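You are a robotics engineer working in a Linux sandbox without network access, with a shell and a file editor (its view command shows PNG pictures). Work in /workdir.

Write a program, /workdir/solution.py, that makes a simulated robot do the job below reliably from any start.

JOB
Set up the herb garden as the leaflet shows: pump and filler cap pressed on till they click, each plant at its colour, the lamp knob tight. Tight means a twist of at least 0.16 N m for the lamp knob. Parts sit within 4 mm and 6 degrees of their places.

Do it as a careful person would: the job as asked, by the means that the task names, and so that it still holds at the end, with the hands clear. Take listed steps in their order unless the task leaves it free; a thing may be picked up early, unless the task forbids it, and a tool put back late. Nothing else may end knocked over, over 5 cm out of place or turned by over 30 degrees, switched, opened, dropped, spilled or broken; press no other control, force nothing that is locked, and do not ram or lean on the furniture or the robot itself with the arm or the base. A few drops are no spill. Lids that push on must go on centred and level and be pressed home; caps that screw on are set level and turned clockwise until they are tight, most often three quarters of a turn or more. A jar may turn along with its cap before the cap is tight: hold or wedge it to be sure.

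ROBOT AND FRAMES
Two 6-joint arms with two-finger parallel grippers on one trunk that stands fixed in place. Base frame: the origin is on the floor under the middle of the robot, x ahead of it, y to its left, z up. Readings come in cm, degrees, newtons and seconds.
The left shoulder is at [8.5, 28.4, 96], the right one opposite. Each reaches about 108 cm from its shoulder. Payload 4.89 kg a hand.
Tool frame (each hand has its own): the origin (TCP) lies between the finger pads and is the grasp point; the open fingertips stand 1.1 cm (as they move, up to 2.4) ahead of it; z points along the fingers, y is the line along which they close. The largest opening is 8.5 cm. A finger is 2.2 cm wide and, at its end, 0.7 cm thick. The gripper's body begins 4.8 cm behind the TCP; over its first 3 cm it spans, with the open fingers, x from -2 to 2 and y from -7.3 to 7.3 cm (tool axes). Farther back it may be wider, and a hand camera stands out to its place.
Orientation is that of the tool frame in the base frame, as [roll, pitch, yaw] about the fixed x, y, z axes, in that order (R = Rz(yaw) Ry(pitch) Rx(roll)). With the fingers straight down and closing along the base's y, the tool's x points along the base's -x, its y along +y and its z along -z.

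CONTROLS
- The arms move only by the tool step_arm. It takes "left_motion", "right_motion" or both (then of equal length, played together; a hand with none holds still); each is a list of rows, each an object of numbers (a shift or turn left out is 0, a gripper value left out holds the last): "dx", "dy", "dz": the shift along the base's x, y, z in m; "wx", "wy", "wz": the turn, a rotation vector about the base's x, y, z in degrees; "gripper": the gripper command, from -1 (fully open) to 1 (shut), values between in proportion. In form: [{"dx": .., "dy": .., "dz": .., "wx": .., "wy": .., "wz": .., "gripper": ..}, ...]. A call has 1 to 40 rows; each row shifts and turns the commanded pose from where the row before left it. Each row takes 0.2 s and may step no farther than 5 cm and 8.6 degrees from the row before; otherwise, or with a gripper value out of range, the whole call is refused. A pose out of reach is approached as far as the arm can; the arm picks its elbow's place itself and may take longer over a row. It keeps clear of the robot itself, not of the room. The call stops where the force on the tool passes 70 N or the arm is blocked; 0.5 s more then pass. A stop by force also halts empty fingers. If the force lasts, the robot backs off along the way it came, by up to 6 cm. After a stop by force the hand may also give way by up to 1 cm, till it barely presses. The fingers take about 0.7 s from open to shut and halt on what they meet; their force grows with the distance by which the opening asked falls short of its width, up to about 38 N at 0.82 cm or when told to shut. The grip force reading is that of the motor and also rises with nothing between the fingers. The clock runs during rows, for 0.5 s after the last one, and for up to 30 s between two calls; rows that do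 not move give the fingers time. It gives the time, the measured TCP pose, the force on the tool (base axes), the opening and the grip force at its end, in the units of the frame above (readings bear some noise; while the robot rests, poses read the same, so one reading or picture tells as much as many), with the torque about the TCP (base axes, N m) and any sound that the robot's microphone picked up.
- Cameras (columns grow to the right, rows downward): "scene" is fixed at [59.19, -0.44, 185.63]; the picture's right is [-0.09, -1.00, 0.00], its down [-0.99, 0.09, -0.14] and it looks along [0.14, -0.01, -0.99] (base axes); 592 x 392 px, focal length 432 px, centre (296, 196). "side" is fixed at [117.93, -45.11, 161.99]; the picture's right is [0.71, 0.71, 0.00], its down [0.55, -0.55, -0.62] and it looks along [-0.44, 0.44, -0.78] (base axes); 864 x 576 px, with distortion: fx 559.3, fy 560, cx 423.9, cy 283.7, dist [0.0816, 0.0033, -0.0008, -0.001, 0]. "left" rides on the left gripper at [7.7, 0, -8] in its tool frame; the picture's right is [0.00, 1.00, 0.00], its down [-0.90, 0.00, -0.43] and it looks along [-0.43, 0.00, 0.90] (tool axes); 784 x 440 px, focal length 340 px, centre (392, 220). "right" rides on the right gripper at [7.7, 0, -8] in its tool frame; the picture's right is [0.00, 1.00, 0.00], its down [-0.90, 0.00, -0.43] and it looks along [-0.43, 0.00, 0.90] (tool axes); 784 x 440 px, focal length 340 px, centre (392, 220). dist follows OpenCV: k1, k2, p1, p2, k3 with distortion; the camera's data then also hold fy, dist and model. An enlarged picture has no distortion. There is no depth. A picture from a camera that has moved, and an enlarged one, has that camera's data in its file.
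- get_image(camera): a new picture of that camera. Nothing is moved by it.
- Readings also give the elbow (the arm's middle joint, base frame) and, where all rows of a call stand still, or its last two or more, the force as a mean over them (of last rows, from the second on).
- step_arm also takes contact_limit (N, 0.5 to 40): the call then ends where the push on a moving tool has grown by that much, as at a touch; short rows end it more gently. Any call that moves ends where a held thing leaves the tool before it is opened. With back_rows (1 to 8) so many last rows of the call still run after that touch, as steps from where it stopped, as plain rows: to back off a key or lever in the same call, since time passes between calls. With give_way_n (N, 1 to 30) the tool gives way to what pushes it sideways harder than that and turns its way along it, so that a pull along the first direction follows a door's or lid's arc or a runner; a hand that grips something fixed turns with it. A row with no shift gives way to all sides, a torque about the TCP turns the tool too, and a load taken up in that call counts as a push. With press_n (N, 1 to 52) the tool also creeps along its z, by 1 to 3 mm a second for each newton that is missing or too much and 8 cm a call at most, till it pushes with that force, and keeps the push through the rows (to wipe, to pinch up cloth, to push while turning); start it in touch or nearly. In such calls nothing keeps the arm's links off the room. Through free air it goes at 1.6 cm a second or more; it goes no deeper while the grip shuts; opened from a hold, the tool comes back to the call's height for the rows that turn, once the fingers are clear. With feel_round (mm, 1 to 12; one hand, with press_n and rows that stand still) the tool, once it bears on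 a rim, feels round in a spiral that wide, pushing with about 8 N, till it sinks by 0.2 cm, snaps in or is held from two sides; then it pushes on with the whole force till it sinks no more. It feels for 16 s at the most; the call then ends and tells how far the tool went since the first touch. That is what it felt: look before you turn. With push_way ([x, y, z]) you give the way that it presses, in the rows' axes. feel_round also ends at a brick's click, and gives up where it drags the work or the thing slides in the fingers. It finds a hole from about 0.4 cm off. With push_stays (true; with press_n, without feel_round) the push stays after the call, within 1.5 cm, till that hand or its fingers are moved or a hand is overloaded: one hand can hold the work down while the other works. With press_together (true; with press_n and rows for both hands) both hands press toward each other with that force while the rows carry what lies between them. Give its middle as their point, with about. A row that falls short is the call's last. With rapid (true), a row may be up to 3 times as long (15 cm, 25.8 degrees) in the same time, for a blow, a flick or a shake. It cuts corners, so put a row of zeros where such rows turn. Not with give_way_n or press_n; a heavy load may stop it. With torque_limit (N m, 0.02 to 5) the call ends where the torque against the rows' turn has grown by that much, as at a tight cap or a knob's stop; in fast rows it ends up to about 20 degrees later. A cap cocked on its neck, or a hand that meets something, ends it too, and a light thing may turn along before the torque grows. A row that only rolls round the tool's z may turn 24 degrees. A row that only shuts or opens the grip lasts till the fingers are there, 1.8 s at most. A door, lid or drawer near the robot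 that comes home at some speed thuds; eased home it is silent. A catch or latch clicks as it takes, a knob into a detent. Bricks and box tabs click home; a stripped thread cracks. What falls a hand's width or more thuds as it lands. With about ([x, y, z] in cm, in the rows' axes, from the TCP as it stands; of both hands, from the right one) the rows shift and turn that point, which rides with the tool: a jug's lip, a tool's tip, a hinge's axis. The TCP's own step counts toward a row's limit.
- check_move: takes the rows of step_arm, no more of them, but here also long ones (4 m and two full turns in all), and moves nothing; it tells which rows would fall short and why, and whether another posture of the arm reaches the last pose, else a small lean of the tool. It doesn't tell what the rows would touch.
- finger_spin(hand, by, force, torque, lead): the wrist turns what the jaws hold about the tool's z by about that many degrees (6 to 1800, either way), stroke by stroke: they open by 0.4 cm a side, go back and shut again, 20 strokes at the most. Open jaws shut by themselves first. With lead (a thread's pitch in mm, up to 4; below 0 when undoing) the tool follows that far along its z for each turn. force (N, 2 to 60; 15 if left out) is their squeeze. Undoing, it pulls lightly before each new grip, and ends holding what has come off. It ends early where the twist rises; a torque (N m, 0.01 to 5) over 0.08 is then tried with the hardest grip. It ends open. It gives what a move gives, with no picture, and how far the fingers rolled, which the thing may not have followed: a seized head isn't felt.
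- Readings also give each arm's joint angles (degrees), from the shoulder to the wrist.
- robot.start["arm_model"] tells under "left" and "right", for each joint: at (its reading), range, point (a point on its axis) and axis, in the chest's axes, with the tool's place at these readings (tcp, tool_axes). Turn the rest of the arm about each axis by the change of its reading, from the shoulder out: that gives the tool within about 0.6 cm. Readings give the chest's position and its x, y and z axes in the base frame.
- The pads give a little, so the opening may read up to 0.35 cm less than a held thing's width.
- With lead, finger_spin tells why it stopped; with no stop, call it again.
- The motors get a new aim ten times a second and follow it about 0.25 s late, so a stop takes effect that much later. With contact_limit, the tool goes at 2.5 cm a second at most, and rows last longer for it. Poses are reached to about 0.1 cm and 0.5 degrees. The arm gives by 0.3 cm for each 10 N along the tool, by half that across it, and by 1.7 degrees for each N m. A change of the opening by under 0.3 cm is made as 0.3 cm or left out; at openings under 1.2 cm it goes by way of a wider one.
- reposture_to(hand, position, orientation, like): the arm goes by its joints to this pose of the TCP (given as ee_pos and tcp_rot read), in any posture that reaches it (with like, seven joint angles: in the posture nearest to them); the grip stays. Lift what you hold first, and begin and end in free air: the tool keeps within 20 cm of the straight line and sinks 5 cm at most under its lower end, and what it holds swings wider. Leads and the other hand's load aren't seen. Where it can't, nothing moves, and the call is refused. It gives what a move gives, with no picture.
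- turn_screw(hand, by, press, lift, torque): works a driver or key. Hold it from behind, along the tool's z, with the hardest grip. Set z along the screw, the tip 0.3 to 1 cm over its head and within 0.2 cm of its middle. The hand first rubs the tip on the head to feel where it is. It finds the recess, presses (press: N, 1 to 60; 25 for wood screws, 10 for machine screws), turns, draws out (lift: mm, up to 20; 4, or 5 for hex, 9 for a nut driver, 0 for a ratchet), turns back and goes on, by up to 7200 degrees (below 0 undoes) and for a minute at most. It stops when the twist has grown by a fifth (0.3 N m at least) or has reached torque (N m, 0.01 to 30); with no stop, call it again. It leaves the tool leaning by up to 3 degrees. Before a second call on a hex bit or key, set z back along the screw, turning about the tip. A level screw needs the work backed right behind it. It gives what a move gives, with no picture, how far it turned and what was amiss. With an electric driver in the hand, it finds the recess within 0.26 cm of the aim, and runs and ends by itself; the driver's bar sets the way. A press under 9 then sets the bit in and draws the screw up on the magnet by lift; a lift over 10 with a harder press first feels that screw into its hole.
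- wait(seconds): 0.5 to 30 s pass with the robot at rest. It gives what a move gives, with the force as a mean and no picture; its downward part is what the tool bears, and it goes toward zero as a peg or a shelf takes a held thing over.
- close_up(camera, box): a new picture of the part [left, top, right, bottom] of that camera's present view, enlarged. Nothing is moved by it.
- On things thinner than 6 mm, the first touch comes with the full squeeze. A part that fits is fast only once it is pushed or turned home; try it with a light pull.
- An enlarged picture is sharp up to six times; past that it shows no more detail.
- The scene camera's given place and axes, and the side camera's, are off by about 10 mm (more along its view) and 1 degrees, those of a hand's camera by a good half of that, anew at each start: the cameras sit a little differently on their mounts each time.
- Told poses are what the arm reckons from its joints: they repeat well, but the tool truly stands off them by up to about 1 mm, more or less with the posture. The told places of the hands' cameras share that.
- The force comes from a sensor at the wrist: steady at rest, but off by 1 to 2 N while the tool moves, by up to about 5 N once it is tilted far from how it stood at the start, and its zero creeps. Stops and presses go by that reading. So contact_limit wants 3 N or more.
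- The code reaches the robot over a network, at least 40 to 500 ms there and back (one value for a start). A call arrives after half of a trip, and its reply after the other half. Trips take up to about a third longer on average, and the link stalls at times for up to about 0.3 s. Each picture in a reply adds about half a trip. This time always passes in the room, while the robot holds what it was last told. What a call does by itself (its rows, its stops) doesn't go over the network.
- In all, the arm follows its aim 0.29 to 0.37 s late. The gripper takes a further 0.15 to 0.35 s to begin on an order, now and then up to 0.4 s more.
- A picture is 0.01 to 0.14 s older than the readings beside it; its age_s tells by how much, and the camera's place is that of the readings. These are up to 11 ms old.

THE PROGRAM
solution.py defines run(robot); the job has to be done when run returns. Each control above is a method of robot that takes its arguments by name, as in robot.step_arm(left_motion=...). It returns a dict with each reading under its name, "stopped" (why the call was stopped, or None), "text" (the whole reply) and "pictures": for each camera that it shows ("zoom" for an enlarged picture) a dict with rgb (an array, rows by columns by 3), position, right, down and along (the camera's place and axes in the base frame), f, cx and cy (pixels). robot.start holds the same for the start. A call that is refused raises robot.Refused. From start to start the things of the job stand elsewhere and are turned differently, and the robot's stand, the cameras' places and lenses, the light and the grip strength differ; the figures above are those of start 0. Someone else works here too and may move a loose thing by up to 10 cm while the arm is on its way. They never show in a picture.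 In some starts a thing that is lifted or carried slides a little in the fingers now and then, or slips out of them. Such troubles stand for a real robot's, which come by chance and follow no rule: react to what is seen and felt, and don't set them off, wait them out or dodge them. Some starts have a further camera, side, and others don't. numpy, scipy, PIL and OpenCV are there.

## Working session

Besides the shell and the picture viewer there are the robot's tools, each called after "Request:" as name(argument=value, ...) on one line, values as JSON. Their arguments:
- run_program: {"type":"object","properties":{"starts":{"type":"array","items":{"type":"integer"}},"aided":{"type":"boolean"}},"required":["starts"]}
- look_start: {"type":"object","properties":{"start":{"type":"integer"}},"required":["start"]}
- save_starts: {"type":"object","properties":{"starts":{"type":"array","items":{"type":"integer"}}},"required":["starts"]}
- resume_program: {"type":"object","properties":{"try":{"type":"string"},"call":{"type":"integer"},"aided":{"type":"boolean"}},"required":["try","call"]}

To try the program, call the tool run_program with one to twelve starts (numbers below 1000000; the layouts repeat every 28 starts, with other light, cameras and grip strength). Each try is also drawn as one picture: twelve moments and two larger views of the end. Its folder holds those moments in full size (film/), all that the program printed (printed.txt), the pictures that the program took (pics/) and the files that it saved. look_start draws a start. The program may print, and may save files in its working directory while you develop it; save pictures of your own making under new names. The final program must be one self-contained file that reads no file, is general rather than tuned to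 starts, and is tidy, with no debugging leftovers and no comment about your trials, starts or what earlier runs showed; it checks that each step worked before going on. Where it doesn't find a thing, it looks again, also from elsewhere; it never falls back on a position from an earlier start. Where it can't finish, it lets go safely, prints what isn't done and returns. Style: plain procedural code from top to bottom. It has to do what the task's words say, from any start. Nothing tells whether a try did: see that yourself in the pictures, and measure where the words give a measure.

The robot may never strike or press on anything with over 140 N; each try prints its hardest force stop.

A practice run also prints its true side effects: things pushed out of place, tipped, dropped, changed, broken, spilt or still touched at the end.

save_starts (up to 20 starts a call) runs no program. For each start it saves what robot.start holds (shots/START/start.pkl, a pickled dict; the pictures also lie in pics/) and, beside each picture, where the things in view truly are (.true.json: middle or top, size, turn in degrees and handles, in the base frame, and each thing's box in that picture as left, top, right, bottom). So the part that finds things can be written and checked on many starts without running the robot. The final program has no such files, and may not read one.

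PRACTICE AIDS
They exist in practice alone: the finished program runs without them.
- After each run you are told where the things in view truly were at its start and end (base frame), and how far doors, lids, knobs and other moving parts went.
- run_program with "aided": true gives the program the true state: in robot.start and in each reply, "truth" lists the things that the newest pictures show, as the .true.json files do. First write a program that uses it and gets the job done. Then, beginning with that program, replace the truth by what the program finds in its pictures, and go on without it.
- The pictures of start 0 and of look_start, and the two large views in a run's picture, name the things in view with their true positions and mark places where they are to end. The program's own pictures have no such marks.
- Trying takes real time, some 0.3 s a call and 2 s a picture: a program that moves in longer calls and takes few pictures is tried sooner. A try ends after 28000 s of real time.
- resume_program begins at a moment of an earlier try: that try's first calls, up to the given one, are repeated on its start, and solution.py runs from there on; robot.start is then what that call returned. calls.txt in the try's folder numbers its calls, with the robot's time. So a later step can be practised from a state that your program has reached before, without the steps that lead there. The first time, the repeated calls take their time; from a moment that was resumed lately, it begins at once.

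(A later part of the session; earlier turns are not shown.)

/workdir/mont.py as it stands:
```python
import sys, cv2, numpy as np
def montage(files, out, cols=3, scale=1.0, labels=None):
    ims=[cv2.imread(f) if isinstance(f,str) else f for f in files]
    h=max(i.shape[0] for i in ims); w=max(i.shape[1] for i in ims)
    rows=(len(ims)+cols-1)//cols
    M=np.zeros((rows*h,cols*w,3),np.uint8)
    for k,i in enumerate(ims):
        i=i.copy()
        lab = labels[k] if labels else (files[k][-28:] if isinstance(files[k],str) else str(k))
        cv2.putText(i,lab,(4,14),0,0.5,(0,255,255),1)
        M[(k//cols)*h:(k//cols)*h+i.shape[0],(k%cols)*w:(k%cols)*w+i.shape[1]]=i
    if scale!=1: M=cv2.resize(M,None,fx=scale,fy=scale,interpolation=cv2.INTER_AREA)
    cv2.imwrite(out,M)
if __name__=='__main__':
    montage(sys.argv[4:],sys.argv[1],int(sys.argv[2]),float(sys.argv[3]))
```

View /workdir/v/a.png

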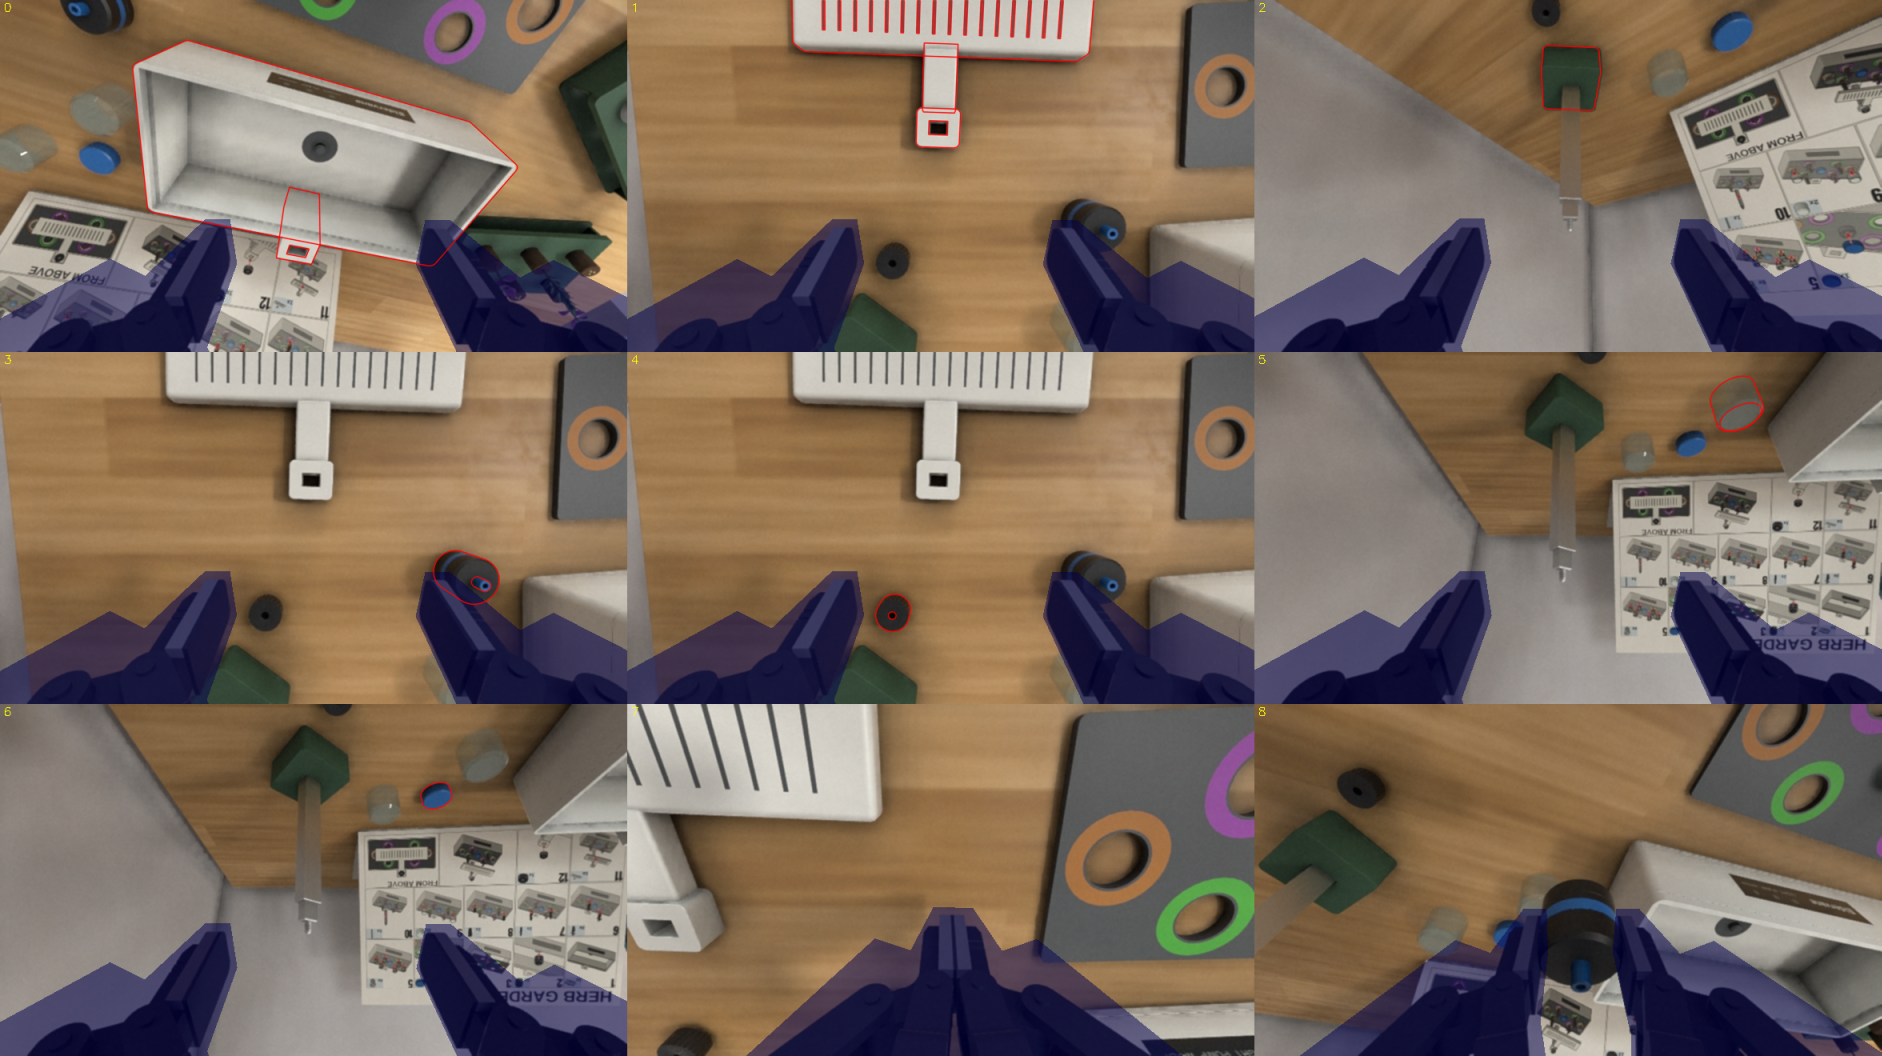

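```bash
cd /workdir && ls -la . src runs && cat src/a_shapes.py
```

```text
.:
total 104
drwxr-xr-x  8 agent agent 4096 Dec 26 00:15 .
drwxr-xr-x 22 root  root  4096 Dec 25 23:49 ..
-rw-r--r--  1 agent agent  432 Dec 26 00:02 cal4.pkl
-rw-r--r--  1 agent agent 3572 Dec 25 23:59 devlib.py
-rw-r--r--  1 agent agent  925 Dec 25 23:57 e1.py
-rw-r--r--  1 agent agent 1659 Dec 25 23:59 e2.py
-rw-r--r--  1 agent agent 1767 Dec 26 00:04 e3.py
-rw-r--r--  1 agent agent  844 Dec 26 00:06 e4.py
-rw-r--r--  1 agent agent  952 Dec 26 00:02 m1.py
-rw-r--r--  1 agent agent 3653 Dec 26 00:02 m2.py
-rw-r--r--  1 agent agent 2328 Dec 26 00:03 m3.py
-rw-r--r--  1 agent agent 1160 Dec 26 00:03 m4.py
-rw-r--r--  1 agent agent 2028 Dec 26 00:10 m5.py
-rw-r--r--  1 agent agent  784 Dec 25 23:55 mont.py
drwxr-xr-x  2 agent agent 4096 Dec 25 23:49 pics
drwxr-xr-x  7 agent agent 4096 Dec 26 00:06 runs
drwxr-xr-x 16 agent agent 4096 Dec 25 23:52 shots
-rw-r--r--  1 agent agent 4416 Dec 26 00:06 solution.py
drwxr-xr-x  2 agent agent 4096 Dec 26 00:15 src
drwxr-xr-x  3 agent agent 4096 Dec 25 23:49 start0
-rw-r--r--  1 agent agent 1855 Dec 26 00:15 t1.py
drwxr-xr-x  2 agent agent 4096 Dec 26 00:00 v
-rw-r--r--  1 agent agent 5457 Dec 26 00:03 vis0.py

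runs:
total 28
drwxr-xr-x 7 agent agent 4096 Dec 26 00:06 .
drwxr-xr-x 8 agent agent 4096 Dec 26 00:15 ..
drwxr-xr-x 4 agent agent 4096 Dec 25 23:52 002_start0
drwxr-xr-x 4 agent agent 4096 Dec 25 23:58 003_start0
drwxr-xr-x 4 agent agent 4096 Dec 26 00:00 004_start0
drwxr-xr-x 4 agent agent 4096 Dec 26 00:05 005_start0
drwxr-xr-x 4 agent agent 4096 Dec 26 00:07 006_start0

src:
total 36
drwxr-xr-x 2 agent agent  4096 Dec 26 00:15 .
drwxr-xr-x 8 agent agent  4096 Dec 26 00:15 ..
-rw-r--r-- 1 agent agent  9434 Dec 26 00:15 a_shapes.py
-rw-r--r-- 1 agent agent 13546 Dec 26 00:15 b_vision.py
"""Set up the herb garden in the leaflet's order.

Lengths are in cm, angles in degrees, and a pose is a 4 x 4 matrix in the base frame. Each part has a model of its
shape and colours, with the origin at the middle of its foot. A part is found by sliding that model over a picture
and measured by fitting its outline to the picture's edges.
"""
import cv2
import numpy as np
from scipy.optimize import least_squares
from scipy.spatial.transform import Rotation

X, Y, Z = np.eye(3)


class Trouble(Exception):
    """A step did not go as it should."""


# ---------------------------------------------------------------- geometry

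def frame(position=(0, 0, 0), turn=(0, 0, 0)):
    """The pose at this position, turned by this rotation vector."""
    pose = np.eye(4)
    pose[:3, :3] = Rotation.from_rotvec(np.radians(turn)).as_matrix()
    pose[:3, 3] = position
    return pose


def upright(position, yaw=0.0):
    return frame(position, yaw * Z)


def shifted(pose, shift):
    return frame(shift) @ pose


def turned(pose, turn, pivot):
    return frame(pivot, turn) @ frame(-np.asarray(pivot)) @ pose


def carry(pose, points):
    return np.asarray(points, float) @ pose[:3, :3].T + pose[:3, 3]


def inverse(pose):
    return np.linalg.inv(pose)


def yaw_of(pose):
    return np.degrees(np.arctan2(pose[1, 0], pose[0, 0]))


def tilt_of(pose):
    return np.degrees(np.arccos(np.clip(pose[2, 2], -1, 1)))


def difference(start, goal):
    """The shift and the turn that lead from one pose to another."""
    turn = Rotation.from_matrix(goal[:3, :3] @ start[:3, :3].T).as_rotvec()
    return goal[:3, 3] - start[:3, 3], np.degrees(turn)


def between(start, goal, stride, swing):
    """Poses on the straight way to the goal, at most a stride and a swing apart."""
    shift, turn = difference(start, goal)
    count = int(np.ceil(max(np.linalg.norm(shift) / stride, np.linalg.norm(turn) / swing, 1)))
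    return [shifted(turned(start, turn * k / count, start[:3, 3]), shift * k / count) for k in range(1, count + 1)]


def disc(radius, *heights, x=0.0, y=0.0):
    angle = np.radians(np.arange(0, 360, 7.5))
    return np.array([(x + radius * np.cos(a), y + radius * np.sin(a), z) for z in heights for a in angle])


def slab(depth, width, *heights, x=0.0, y=0.0, corner=0.0):
    """The outline of a box with rounded corners."""
    points = []
    for z in heights:
        for quarter, (sx, sy) in enumerate([(1, 1), (-1, 1), (-1, -1), (1, -1)]):
            for a in np.radians(90 * quarter + np.linspace(0, 90, 5 if corner else 1)):
                points.append((x + sx * (depth / 2 - corner) + corner * np.cos(a),
                               y + sy * (width / 2 - corner) + corner * np.sin(a), z))
    return np.array(points)


# ---------------------------------------------------------------- the parts

TABLE_HEIGHT = 74.0
TANK_TOP, SEAT_TOP, PEG_TOP, LEDGE = 8.3, 0.8, 1.55, 7.7
SOCKET_X, SOCKET_FLOOR = 8.7, 4.3
DECK_TOP, NECK_TOP, CAP_FOOT = 0.6, 2.2, 1.0
FLANGE, BASKET_TOP, PLUG_TOP, PLUG_FOOT = 4.0, 4.8, 5.6, 0.2
SHOULDER, TENON_TOP, STUD_TOP = 17.4, 19.2, 20.3
HUB_TOP, KNOB_TOP = 1.8, 1.4
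BASKET_RACK_TOP, PLANT_RACK_TOP, BLOCK_TOP, HOLDER_FLOOR = 4.5, 3.4, 3.6, 0.4
RINGS = [((0, -11.5), "orange"), ((3.6, -5.8), "green"), ((-3.6, -5.8), "purple"),
         ((3.6, 5.8), "purple"), ((-3.6, 5.8), "green"), ((0, 11.5), "orange")]
RACK_HOLES = [(x, y) for y in (-6.2, 0, 6.2) for x in (-3.1, 3.1)]

# A colour: the weights of red, green and blue that show its edges, and its ranges of warmth, tint and brightness.
COLOURS = {
    "wood": ((1, 0, -1), (0.14, 0.36), (-0.045, 0.08), (32, 220)),
    "white": ((-0.3, 0, 1), (-0.08, 0.08), (-0.07, 0.07), (88, 400)),
    "grey": ((-1, 0, 1), (-0.07, 0.06), (-0.07, 0.07), (36, 115)),
    "black": ((-1, 0, 0), (-0.10, 0.22), (-0.07, 0.06), (-50, 50)),
    "hollow": ((-0.3, -0.4, -0.3), (-0.10, 0.25), (-0.07, 0.07), (-50, 92)),
    "blue": ((-1, 0, 1), (-1, -0.13), (-0.25, 0.15), (10, 400)),
    "rack": ((-1, 1, 0), (-0.12, 0.08), (0.06, 0.28), (10, 120)),
    "green": ((-0.5, 1, -0.5), (-0.12, 0.2), (0.25, 1), (15, 400)),
    "purple": ((0.5, -1, 0.5), (-0.15, 0.13), (-1, -0.14), (15, 400)),
    "orange": ((1, 0, -1), (0.24, 1), (-0.2, -0.01), (40, 400)),
    "soil": ((1, -1, 0), (0.05, 0.3), (-0.17, -0.03), (5, 80)),
    "glass": ((-1, 0, 1.9), (-0.04, 0.145), (-0.02, 0.1), (45, 170)),
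    "metal": ((-1, 0, 1.9), (-0.04, 0.17), (-0.05, 0.05), (45, 400)),
}

# A look: convex pieces from the lowest to the highest, each with its colour and whether its area and its edge count.
PLUG = [(np.r_[disc(0.8, 0), disc(1.05, 3.0)], "soil", "area edge"),
        (np.r_[disc(1.05, 3.0), disc(1.1, PLUG_TOP - 0.1), disc(1.0, PLUG_TOP)], "soil", "area edge")]
LOOKS = {
    "leaflet": [(np.r_[slab(0, 42, 0.4), slab(0, 42, 26.5, x=14)], "white", "area")],
    "tank": [(slab(3.4, 3.95, 0, TANK_TOP, x=SOCKET_X), "white", "area"),
             (slab(14, 30, 0.1, TANK_TOP, corner=0.6), "white", "area edge"),
             (slab(1.47, 2.11, TANK_TOP, x=SOCKET_X), "hollow", "area edge")],
    "seat": [(disc(2.0, SEAT_TOP), "hollow", "area edge")],
    "socket": [(slab(1.47, 2.11, TANK_TOP, x=SOCKET_X), "hollow", "area edge")],
    "deck": [(slab(13, 29, DECK_TOP), "grey", "area")]
    + [(disc(2.55, DECK_TOP, x=x, y=y), colour, "area edge") for (x, y), colour in RINGS]
    + [(disc(1.75, DECK_TOP, x=x, y=y), None, "") for (x, y), _ in RINGS]
    + [(disc(1.85, DECK_TOP, NECK_TOP + 0.3), None, "")],
    "basket rack": [(slab(12.4, 19, 0, BASKET_RACK_TOP), None, ""),
                    (slab(12.4, 19, BASKET_RACK_TOP, corner=0.6), "rack", "area edge")]
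    + [(disc(1.9, BASKET_RACK_TOP, BASKET_RACK_TOP + 0.8, x=x, y=y), None, "") for x, y in RACK_HOLES],
    "plant rack": [(slab(12.4, 19, 0, PLANT_RACK_TOP), None, ""),
                   (slab(12.4, 19, PLANT_RACK_TOP, corner=0.6), "rack", "area edge")]
    + [(disc(1.2, PLANT_RACK_TOP, 6, x=x, y=y), None, "") for x, y in RACK_HOLES],
    "block": [(slab(6.5, 6.5, 0.1, BLOCK_TOP, corner=0.6), "rack", "area edge"),
              (slab(1.9, 2.3, BLOCK_TOP, STUD_TOP), None, "")],
    "pump": [(np.r_[disc(1.8, 0.05, 3.15), disc(1.6, 3.35)], "black", "area edge"),
             (disc(0.4, 3.35, 4.33), "blue", "area edge")],
    "cap": [(np.r_[disc(1.83, 0.03, 1.32), disc(1.68, 1.47)], "blue", "area edge")],
    "basket": [(np.r_[disc(1.05, 0), disc(1.5, FLANGE)], "white", "area"),
               (disc(1.8, FLANGE, BASKET_TOP), "white", "area edge"),
               (disc(1.3, BASKET_TOP), None, "")],
    "seed plug": PLUG,
    "basil": PLUG + [(disc(1.7, 7.0, 8.4), "purple", "area")],
    "rosemary": PLUG + [(np.r_[disc(0.9, 6.6), disc(0.6, 10.8)], "green", "area")],
    "dome": [(np.r_[disc(2.15, 0, 3.4), disc(1.85, 3.7)], "glass", "edge"), (disc(1.9, 3.6), "glass", "area")],
    "post": [(slab(1.4, 2.0, 0, SHOULDER), "metal", "area edge"),
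             (slab(1.0, 1.4, SHOULDER, TENON_TOP), "metal", "area edge"),
             (disc(0.3, TENON_TOP, STUD_TOP), "metal", "area edge")],
    "lamp": [(slab(5.6, 23, 0.2, 1.4, x=-8.7, corner=0.5), "white", "area"),
             (slab(5, 2.6, 0.2, 1.6, x=-3.9), "white", "area"),
             (slab(3.0, 3.4, 0.1, HUB_TOP - 0.05, corner=0.4), "white", "area"),
             (slab(1.06, 1.46, HUB_TOP), "hollow", "area edge")]
    + [(slab(3.22, 0.2, 1.6, x=-8.7, y=y), "hollow", "edge") for y in np.arange(-9, 9.1, 1.2)],
    "knob": [(disc(1.38, 0.1, KNOB_TOP), "black", "area edge"), (disc(0.32, KNOB_TOP), "black", "edge")],
}

# The room that a part takes: boxes as middle x, y, half depth, half width, added radius, foot and top.
SOLIDS = {
    "leaflet": [(x + 8, 0, 8, 21, 0, 0, 1.87 * x + 3) for x in np.arange(0, 14, 2.0)],
    "tank": [(x, 0, 0.4, 15, 0, 0, TANK_TOP) for x in (-6.6, 6.6)]
    + [(0, y, 7, 0.4, 0, 0, TANK_TOP) for y in (-14.6, 14.6)] + [(SOCKET_X, 0, 1.7, 2, 0, 0, TANK_TOP)],
    "deck": [(0, 0, 6.5, 14.5, 0, 0, DECK_TOP), (0, 0, 0, 0, 1.5, 0, NECK_TOP)],
    "basket rack": [(0, 0, 6.2, 9.5, 0, 0, BASKET_RACK_TOP)],
    "plant rack": [(0, 0, 6.2, 9.5, 0, 0, PLANT_RACK_TOP)],
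    "block": [(0, 0, 2.7, 2.7, 0.6, 0, BLOCK_TOP)],
    "pump": [(0, 0, 0, 0, 1.8, 0, 3.35), (0, 0, 0, 0, 0.4, 3.35, 4.35)],
    "cap": [(0, 0, 0, 0, 1.83, 0, 1.5)],
    "basket": [(0, 0, 0, 0, 1.4, 0, FLANGE), (0, 0, 0, 0, 1.8, FLANGE, BASKET_TOP)],
    "seed plug": [(0, 0, 0, 0, 1.1, 0, PLUG_TOP)],
    "basil": [(0, 0, 0, 0, 1.1, 0, PLUG_TOP), (0, 0, 0, 0, 1.7, 7.0, 8.8)],
    "rosemary": [(0, 0, 0, 0, 1.1, 0, PLUG_TOP), (0, 0, 0, 0, 0.9, PLUG_TOP, 10.6)],
    "dome": [(0, 0, 0, 0, 2.2, 0, 3.7)],
    "post": [(0, 0, 0.7, 1.0, 0, 0, TENON_TOP), (0, 0, 0, 0, 0.3, TENON_TOP, STUD_TOP)],
    "lamp": [(-8.7, 0, 2.8, 11.5, 0, 0, 1.6), (-3.7, 0, 2.3, 1.3, 0, 0, 1.6), (0, 0, 1.5, 1.7, 0, 0, HUB_TOP)],
    "knob": [(0, 0, 0, 0, 1.4, 0, KNOB_TOP)],
}

# What is known so far.
now = {}        # the robot and its latest readings
things = {}     # name: pose of each thing that stands somewhere
held = {}       # hand: name of the part that it holds, and that part's pose in the tool frame
gains = {}      # camera: factors that even out its colour cast and brightness
mounts = {}     # camera: shift and turn by which it sits off its told place
table = {}      # its front and right edge, and its height as each hand measures it


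def kind(name):
    """'basket 3' is a 'basket'."""
    return name.rstrip(" 0123456789")
```

```bash
cd /workdir && cat src/b_vision.py && cat devlib.py && cat t1.py
```

```text
# ---------------------------------------------------------------- pictures

def project(view, points, mount=None):
    """The pixels at which the view shows these points."""
    mount = mounts.get(view["camera"], np.zeros(6)) if mount is None else mount
    local = (carry(view["from_base"], points) - mount[:3]) @ frame(turn=mount[3:])[:3, :3].T
    return local[..., :2] / np.maximum(local[..., 2:], 0.5) * view["f"] + view["centre"]


def eye(view):
    return carry(inverse(view["from_base"]), mounts.get(view["camera"], np.zeros(6))[:3])


def fingertip(width):
    """How far the fingertips stand ahead of the TCP at this opening."""
    return np.sqrt(5.715 ** 2 - (width / 2 - 0.6) ** 2) - 3.28


def fill(image, pixels, value=1):
    hull = cv2.convexHull(np.clip(pixels, -8000, 8000).astype(np.float32))
    cv2.fillConvexPoly(image, np.round(hull * 8).astype(np.int32), value, shift=3)


def make_view(camera, shown):
    """A picture, ready for measuring: even colours, the camera's data, and a mask of what the fingers leave free."""
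    u, _, v = np.linalg.svd(np.array([shown["right"], shown["down"], shown["along"]], float))
    place = frame(shown["position"])
    place[:3, :3] = (u @ v).T
    rgb = cv2.GaussianBlur(np.asarray(shown["rgb"], np.float32), (0, 0), 0.7)
    if camera not in gains:
        red, green, blue = rgb.reshape(-1, 3).T + 1
        wood = (red > 1.1 * green) & (red < 1.5 * green) & (green > 1.25 * blue) & (green > 50)
        gains[camera] = np.array([125, 97, 65]) / np.median(rgb.reshape(-1, 3)[wood], axis=0)
    view = {"camera": camera, "from_base": inverse(place), "f": shown["f"],
            "centre": np.array([shown["cx"], shown["cy"]]) - 0.5,
            "rgb": rgb * gains[camera].astype(np.float32), "free": np.ones(rgb.shape[:2], np.uint8)}
    if camera != "scene":
        half, tip = now[camera + "_width"] / 2, fingertip(now[camera + "_width"])
        margin = 0.12 if camera in mounts else 0.8
        pad = [(y, z) for y in (half - margin, half + 0.8 + margin) for z in (tip + margin, tip - 4.2)]
        link = [(half, tip - 4.0), (half + 2.9 + margin, tip - 2.7 + margin), (half + 5.5, -5.5), (half / 2, -5.5)]
        for side in (-1, 1):
            for outline, depth in ((pad + [(half + 1.7 + margin, tip - 3.5)], 1.1), (link, 1.4)):
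                points = [(x, side * y, z) for y, z in outline for x in (-depth - margin, depth + margin)]
                fill(view["free"], project(view, carry(tool(camera), points)), 0)
    return view


def picture(camera):
    return make_view(camera, now["robot"].get_image(camera=camera)["pictures"][camera])


def enlarged(view, points):
    """A new, enlarged picture of the part of this view in which the points lie."""
    size = np.array(view["free"].shape[::-1])
    pixels = np.clip(project(view, points), 0, size)
    half = size / 2 * np.clip(np.max(np.ptp(pixels, axis=0) / size), 0.2, 1)
    middle = np.clip((pixels.min(axis=0) + pixels.max(axis=0)) / 2, half, size - half)
    box = [int(v) for v in np.r_[middle - half, middle + half]]
    return make_view(view["camera"], now["robot"].close_up(camera=view["camera"], box=box)["pictures"]["zoom"])


def outline(name, pose, margin=0.0):
    """Points all over the surface of a thing's solids."""
    points = []
    for x, y, hx, hy, radius, foot, top in SOLIDS[kind(name)]:
        heights = np.linspace(foot, top + margin, int((top - foot) / 2) + 2)
        rim = disc(radius + margin, 0)[::4] if radius + margin else np.zeros((1, 3))
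        for px in np.linspace(x - hx, x + hx, int(np.ceil(hx)) + 1):
            for py in np.linspace(y - hy, y + hy, int(np.ceil(hy)) + 1):
                points += [rim + (px, py, z) for z in heights]
    return carry(pose, np.concatenate(points))


def without(view, names):
    """The view with these known things blanked out."""
    free = view["free"].copy()
    for name in names:
        for points, _, _ in LOOKS[kind(name)]:
            fill(free, project(view, carry(things[name], points)), 0)
    return {**view, "free": free}


def likeness(rgb, colour):
    """How well each pixel has this colour, from 0 to 1."""
    red, green, blue = np.moveaxis(rgb, -1, 0)
    total = red + green + blue + 15
    values = ((red - blue) / total, (2 * green - red - blue) / total, total / 3 - 5)
    result = np.ones(total.shape, np.float32)
    for value, (low, high), soft in zip(values, COLOURS[colour][1:], (0.04, 0.04, 14)):
        result *= np.clip(np.minimum(value - low, high - value) / soft + 0.5, 0, 1)
    return result


def pieces(look, pose, floor):
    """The pieces of a look, in the part's frame, as far as they stand above the floor that hides the rest."""
    for points, colour, use in look:
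        heights = carry(pose, points)[:, 2]
        if heights.max() > floor + 0.2:
            yield points + np.outer(np.maximum(floor - heights, 0), pose[2, :3]), colour, use


def top_view(view, corner, size, per_cm):
    """The picture laid out on a level plane (rows along x, columns along y), and where it is valid."""
    grid = np.mgrid[0:size[0], 0:size[1], 0:1].transpose(1, 2, 3, 0)[:, :, 0] / per_cm + corner
    pixels = project(view, grid).astype(np.float32)
    return (cv2.remap(view["rgb"], pixels, None, cv2.INTER_LINEAR),
            cv2.remap(view["free"], pixels, None, cv2.INTER_NEAREST).astype(np.float32))


def slide(view, look, poses, reach, floor, ground):
    """Slide the look, in each of these poses, over the view. Gives the best score and pose at every shift."""
    middle, camera = poses[0][:3, 3], eye(view)
    main = next(carry(poses[0], points) for points, _, use in pieces(look, poses[0], floor) if "area" in use)
    level = min(main[:, 2].max(), camera[2] - 4)
    per_cm = float(np.clip(70 / np.ptp(main, axis=0).max(), 3, 8 if max(reach) < 20 else 5))
    drawn = []
    for pose in poses:
        rays = [(carry(pose, points) - camera, colour, use) for points, colour, use in pieces(look, pose, floor)]
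        drawn.append([((camera + ray * (level - camera[2]) / np.minimum(ray[:, 2:], -3) - middle)[:, :2] * per_cm,
                       colour, use) for ray, colour, use in rays])
    band = max(2, int(0.8 * per_cm))
    spots = np.concatenate([spots for shapes in drawn for spots, _, use in shapes if "area" in use])
    low = np.floor(spots.min(axis=0)).astype(int) - band - 1
    size = np.ceil(spots.max(axis=0)).astype(int) + band + 2 - low
    steps = np.round(np.array(reach) * per_cm).astype(int)
    rgb, valid = top_view(view, np.r_[middle[:2] + (low - steps) / per_cm, level], size + 2 * steps, per_cm)
    colours = sorted({colour for _, colour, use in drawn[0] if "area" in use})
    masks = {colour: likeness(rgb, colour) * valid for colour in colours + [ground] * bool(ground)}

    def mean(colour, area):
        area = area.astype(np.float32)
        seen = cv2.matchTemplate(valid, area, cv2.TM_CCORR)
        return cv2.matchTemplate(masks[colour], area, cv2.TM_CCORR) / np.maximum(seen, 0.5 * area.sum() + 1)

    scores = []
    kernel = cv2.getStructuringElement(cv2.MORPH_ELLIPSE, (2 * band + 1, 2 * band + 1))
    for shapes in drawn:
        labels = np.zeros(size, np.uint8)
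        for spots, colour, use in shapes:
            fill(labels, (spots - low)[:, ::-1], colours.index(colour) + 1 if "area" in use else 99)
        total, weights = 0.0, 1e-6
        for label, colour in enumerate(colours, 1):
            inside = (labels == label).astype(np.uint8)
            around = (cv2.dilate(inside, kernel) > inside) & (labels < 99)
            weight = inside.sum() ** 0.25
            total, weights = total + weight * (mean(colour, inside) - mean(colour, around)), weights + weight
        score = total / weights
        if ground:
            body = (labels > 0).astype(np.uint8)
            score = score * (0.4 + 0.6 * mean(ground, cv2.dilate(body, kernel) > body))
        scores.append(score)
    return np.max(scores, axis=0), np.argmax(scores, axis=0), steps, per_cm


def search(view, look, poses, reach, floor=0.0, ground=None, count=1):
    """The places within reach of these poses where the view shows the look best, each as score and pose."""
    scores, best, steps, per_cm = slide(view, look, poses, reach, floor, ground)
    found = []
    for _ in range(count):
        peak = np.unravel_index(np.argmax(scores), scores.shape)
        shift = np.r_[(peak - steps) / per_cm, 0]
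        if max(reach) > 2 and np.linalg.norm(shift) > 1:
            found += search(view, look, [shifted(pose, shift) for pose in poses], (2, 2), floor, ground)
        else:
            found.append((float(scores[peak]), shifted(poses[best[peak]], shift)))
        cv2.circle(scores, (int(peak[1]), int(peak[0])), int(3 * per_cm), -1, -1)
    return sorted(found, key=lambda entry: -entry[0])


def edges(view, look, pose, floor, leeway):
    """Points on the look's outlines, their outward directions in the picture, and the nearest edges that it shows.

    Also gives for each point whether an edge was seen, and the size of a cm in pixels there."""
    shapes = [(points, cv2.convexHull(project(view, carry(pose, points)).astype(np.float32), returnPoints=False)[:, 0],
               colour, use) for points, colour, use in pieces(look, pose, floor)]
    rims = [project(view, carry(pose, points[hull])).astype(np.float32) for points, hull, _, _ in shapes]
    rows = []
    for index, (points, hull, colour, use) in enumerate(shapes):
        if "edge" not in use or len(hull) < 3:
            continue
        free = view["free"].copy()
        for other, (_, _, other_colour, other_use) in enumerate(shapes):
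            if other > index and other_use != "area" or other < index and other_colour == colour and "area" in use:
                fill(free, rims[other], 0)
        sides = np.roll(rims[index], -1, axis=0) - rims[index]
        lengths = np.linalg.norm(sides, axis=1) + 1e-6
        ends = np.cumsum(lengths)
        along = np.linspace(0, ends[-1], int(np.clip(ends[-1] / 4, 12, 160)) * 2 + 1)[1::2]
        k = np.searchsorted(ends, along)
        share = ((ends[k] - along) / lengths[k])[:, None]
        model = points[hull[k]] * share + points[np.roll(hull, -1)[k]] * (1 - share)
        tangent = sides[k] / lengths[k, None]
        normal = tangent[:, ::-1] * (1, -1)
        pixels = project(view, carry(pose, model))
        scale = view["f"] / np.maximum(carry(view["from_base"] @ pose, model)[:, 2], 1)
        span = np.ceil(np.clip(leeway * np.median(scale), 2, 40))
        offsets = np.arange(-span - 1, span + 1.1, 0.5)
        line = pixels[:, None] + offsets[None, :, None] * normal[:, None]
        channel = view["rgb"] @ np.array(COLOURS[colour][0], np.float32)
        profile = np.mean([cv2.remap(channel, (line + d * tangent[:, None]).astype(np.float32), None, cv2.INTER_LINEAR,
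                                     borderMode=cv2.BORDER_REPLICATE) for d in (-1.3, 0, 1.3)], axis=0)
        drop = profile[:, :-2] - profile[:, 2:]
        top = np.argmax(drop[:, 1:-1] * np.exp(-0.5 * (offsets[2:-2] / span) ** 2), axis=1) + 1
        before, at, after = (drop[np.arange(len(top)), top + d] for d in (-1, 0, 1))
        offset = offsets[top + 1] + np.clip(0.25 * (before - after) / np.minimum(before - 2 * at + after, -1e-6), -0.5, 0.5)
        near = (pixels[:, None] + np.array([-2, 2])[None, :, None] * normal[:, None]).astype(np.float32)
        shown = cv2.remap(free, near, None, cv2.INTER_NEAREST).all(axis=1)
        rows.append(np.c_[model, normal, pixels + offset[:, None] * normal, at > 1.5, scale][shown])
    rows = np.concatenate(rows) if rows else np.zeros((0, 9))
    return rows[:, :3], rows[:, 3:5], rows[:, 5:7], rows[:, 7] > 0, rows[:, 8]


def fit(views, look, pose, shifts, turns=(), floor=0.0, leeway=0.5, pivot=None, calibrate=False):
    """Shift and turn the pose, along and about these axes, till the look's outlines lie on the views' edges.

    Gives the pose and the share of the outline that agrees. To calibrate, the camera's mount is fitted as well."""
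    camera = views[0]["camera"]
    pivot = pose[:3, 3] if pivot is None else pivot
    shifts, turns = np.reshape(shifts, (-1, 3)), np.reshape(turns, (-1, 3))
    values = np.zeros(len(shifts) + len(turns))
    if calibrate:
        values = np.r_[values, mounts.setdefault(camera, np.zeros(6))]
    stiffness = np.r_[np.full(len(shifts), 1.0), np.full(len(values) - len(shifts), 0.1)]

    def posed(values):
        turn = values[len(shifts):len(shifts) + len(turns)] @ turns
        return shifted(turned(pose, turn, pivot), values[:len(shifts)] @ shifts)

    def misses(values):
        now_at, mount = posed(values), values[-6:] if calibrate else None
        return np.concatenate([np.sum((project(view, carry(now_at, model), mount) - pixels) * normal, axis=1)
                               for view, (model, normal, pixels, _, _) in zip(views, found)])

    for width in np.geomspace(leeway, 0.08, 5):
        found = [edges(view, look, posed(values), floor, width) for view in views]
        seen, scale = (np.concatenate([entry[k] for entry in found]) for k in (3, 4))
        if seen.sum() < 12:
            return pose, 0.0
        values = least_squares(lambda v: np.r_[misses(v)[seen], stiffness * v], values, loss="cauchy", max_nfev=12,
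                               f_scale=max(0.5, 0.25 * width * np.median(scale))).x
        if calibrate:
            mounts[camera] = values[-6:]
    return posed(values), float(np.mean(seen & (np.abs(misses(values)) < np.maximum(0.8, 0.04 * scale))))


import pickle, time
import numpy as np
from scipy.spatial.transform import Rotation as Rot
DOWN = np.diag([-1.0, 1.0, -1.0])
S = {}
LOG = []
def rv(v): return Rot.from_rotvec(np.radians(v)).as_matrix()
def pose(h):
    r = S['r']
    return np.array(r[h+'_ee_pos']), Rot.from_euler('xyz', r[h+'_tcp_rot'], degrees=True).as_matrix()
def ori(yaw=0, lean=0, side=0):
    return rv([0,0,yaw]) @ rv([0,-lean,0]) @ rv([side,0,0]) @ DOWN
def note(r):
    S['r'] = {**S.get('r',{}), **r}
    return r
def rows_to(h, p, R, step=4.0, grip=None):
    p0,R0 = pose(h)
    d = np.array(p,float)-p0
    w = np.degrees(Rot.from_matrix(R@R0.T).as_rotvec())
    n = int(max(1, np.ceil(np.linalg.norm(d)/step), np.ceil(np.linalg.norm(w)/8)))
    row = dict(dx=d[0]/n/100, dy=d[1]/n/100, dz=d[2]/n/100, wx=w[0]/n, wy=w[1]/n, wz=w[2]/n)
    if grip is not None: row['gripper']=grip
    return [dict(row) for _ in range(n)]
def go(h, p, R=None, step=4.0, grip=None, still=0, **kw):
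    if R is None: R = pose(h)[1]
    rows = rows_to(h,p,R,step,grip)+[{}]*still
    t=time.time()
    r = note(S['robot'].step_arm(**{h+'_motion':rows}, **kw))
    p1,R1=pose(h)
    print('go',h,np.round(p,2),'err',np.round(p1-p,2),np.round(np.degrees(Rot.from_matrix(R1@R.T).as_rotvec()),2),'F',r[h+'_wrist_force'],'stop',r['stopped'],'pics',list(r.get('pictures',{})),'t',r['t'],'real %.1f'%(time.time()-t))
    return r
def grip(h, w, n=1):
    g = float(np.clip(1-2*w/8.5,-1,1))
    r = note(S['robot'].step_arm(**{h+'_motion':[{'gripper':g}]+[{}]*(n-1)}))
    print('grip',h,w,'->',r[h+'_width'],r[h+'_grip_force'],r[h+'_ee_pos'],r[h+'_wrist_force'],r['stopped'])
    return r
def shot(h, tag, box=None, cam=None):
    cam = cam or h
    r = S['robot'].get_image(camera=cam) if box is None else S['robot'].close_up(camera=cam, box=[int(b) for b in box])
    pic = dict(list(r['pictures'].values())[0])
    pic['tag']=tag; pic['hand']=h; pic['cam']=cam; pic['box']=box
    if h: pic['tcp'],pic['R']=pose(h); pic['width']=S['r'][h+'_width']
    LOG.append(pic)
    return pic
def zoom_at(h, tag, P, size):
    p,R = pose(h)
    c = p + R@np.array([7.7,0,-8.05])
    Rc = R@np.array([[0,1,0],[-.903,0,-.4296],[-.4296,0,.903]]).T
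    q = Rc.T@(np.array(P)-c)
    u,v = 392+339.5*q[0]/q[2], 220+339.5*q[1]/q[2]
    hh = min(220,max(37,339.5*size/q[2]/2)); ww = hh*784/440
    u=np.clip(u,ww,784-ww); v=np.clip(v,hh,440-hh)
    return shot(h,tag,[u-ww,v-hh,u+ww,v+hh])
def view(h, P, dist, yaw=0, lean=0, off=0):
    """put the camera dist from P; P is off degrees above the picture's middle"""
    R = ori(yaw,lean)
    a = np.radians(25.4-off)
    d = R@np.array([-np.sin(a),0,np.cos(a)])
    c = np.array(P)-dist*d
    return go(h, c-R@np.array([7.7,0,-8.05]), R, still=2)
def begin(robot):
    S['robot']=robot; note(robot.start)
def dump():
    pickle.dump(LOG,open('log.pkl','wb'))
import builtins
_f=open('out.txt','w')
def print(*a): builtins.print(*a,file=_f); _f.flush()
def stretch(h,p,R):
    s = 1 if h=='left' else -1
    z=R[:,2]; w=np.array(p,float)-24.2*z-np.array([6,42*s,96])
    rho=np.hypot(w[0],w[1]); phi=np.arctan2(w[1],w[0])+s*np.arcsin(13.4/rho)
    n=np.array([-np.sin(phi),np.cos(phi),0]); a=np.cross(z,n); a/=np.linalg.norm(a)
    w1=w-10*a
    return np.linalg.norm(w1-n*(w1@n))
def vz(h,tag,P,size,dist,yaw,lean,off=5):
    R = ori(yaw,lean); a = np.radians(25.4-off)
    p = np.array(P)-dist*(R@np.array([-np.sin(a),0,np.cos(a)]))-R@np.array([7.7,0,-8.05])
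    if stretch(h,p,R)>81: print('skip',tag,yaw,lean,p,stretch(h,p,R)); return
    go(h,p,R,still=3); zoom_at(h,tag,P,size)
exec(open('src/a_shapes.py').read()+open('src/b_vision.py').read())
import pickle,sys,time,json
from mont import montage
def overlay(view,items,floor=0):
    im=np.clip(view['rgb'][:,:,::-1]*1.2,0,255).astype(np.uint8).copy()
    im[view['free']==0]=im[view['free']==0]//2+np.array([40,0,0],np.uint8)
    for look,pose in items:
        for pts,c,use in pieces(look,pose,floor):
            if use: cv2.polylines(im,[np.round(cv2.convexHull(project(view,carry(pose,pts)).astype(np.float32))*16).astype(np.int32)],True,(0,0,255),1,cv2.LINE_AA,4)
    return im
if __name__=='__main__':
    L=pickle.load(open('runs/004_start0/log.pkl','rb')); L5=pickle.load(open('runs/005_start0/log.pkl','rb'))
    def V(p):
        T=frame(p['tcp']); T[:3,:3]=p['R']; globals()['tool']=lambda h:T; now[p['cam']+'_width']=p['width']; return make_view(p['cam'],p)
    vs=[V(L[i]) for i in (5,0,1,2,3)]
    t=time.time()
    s,p=search(vs[0],LOOKS['deck'],[upright([72,0,74],a) for a in range(-30,31,4)],(12,12))[0]; print(s,p[:3,3],yaw_of(p),time.time()-t)
    p,q=fit(vs,LOOKS['deck'],p,[X,Y,Z],[Z],leeway=1.0,calibrate=True); print(q,p[:3,3],yaw_of(p),mounts,time.time()-t)
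    ims=[]
    for i,n,pos,yaws in [(7,'tank',[90,0,74],range(-30,31,4)),(28,'lamp',[75,-27,74],range(-30,31,4)),(38,'block',[90,-35,74],range(-45,45,5)),(28,'pump',[80,-20,74],[0]),(28,'knob',[80,-30,74],[0]),(36,'dome',[95,-20,74],[0]),(36,'cap',[95,-20,74],[0])]:
        v=V(L[i]); t=time.time()
        s,p=search(v,LOOKS[n],[upright(pos,a) for a in yaws],(12,12),ground='wood',count=2)[0]
        p2,q=fit([v],LOOKS[n],p,[X,Y],[Z] if len(yaws)>1 else [])
        print(n,round(s,2),p[:2,3].round(2),round(q,2),p2[:2,3].round(2),round(yaw_of(p2),2),round(time.time()-t,2)); ims.append(overlay(v,[(LOOKS[n],p2)]))
    ims+=[overlay(V(L5[i]),[]) for i in (0,6)]
    montage(ims,'v/a.png',3,.8)
```

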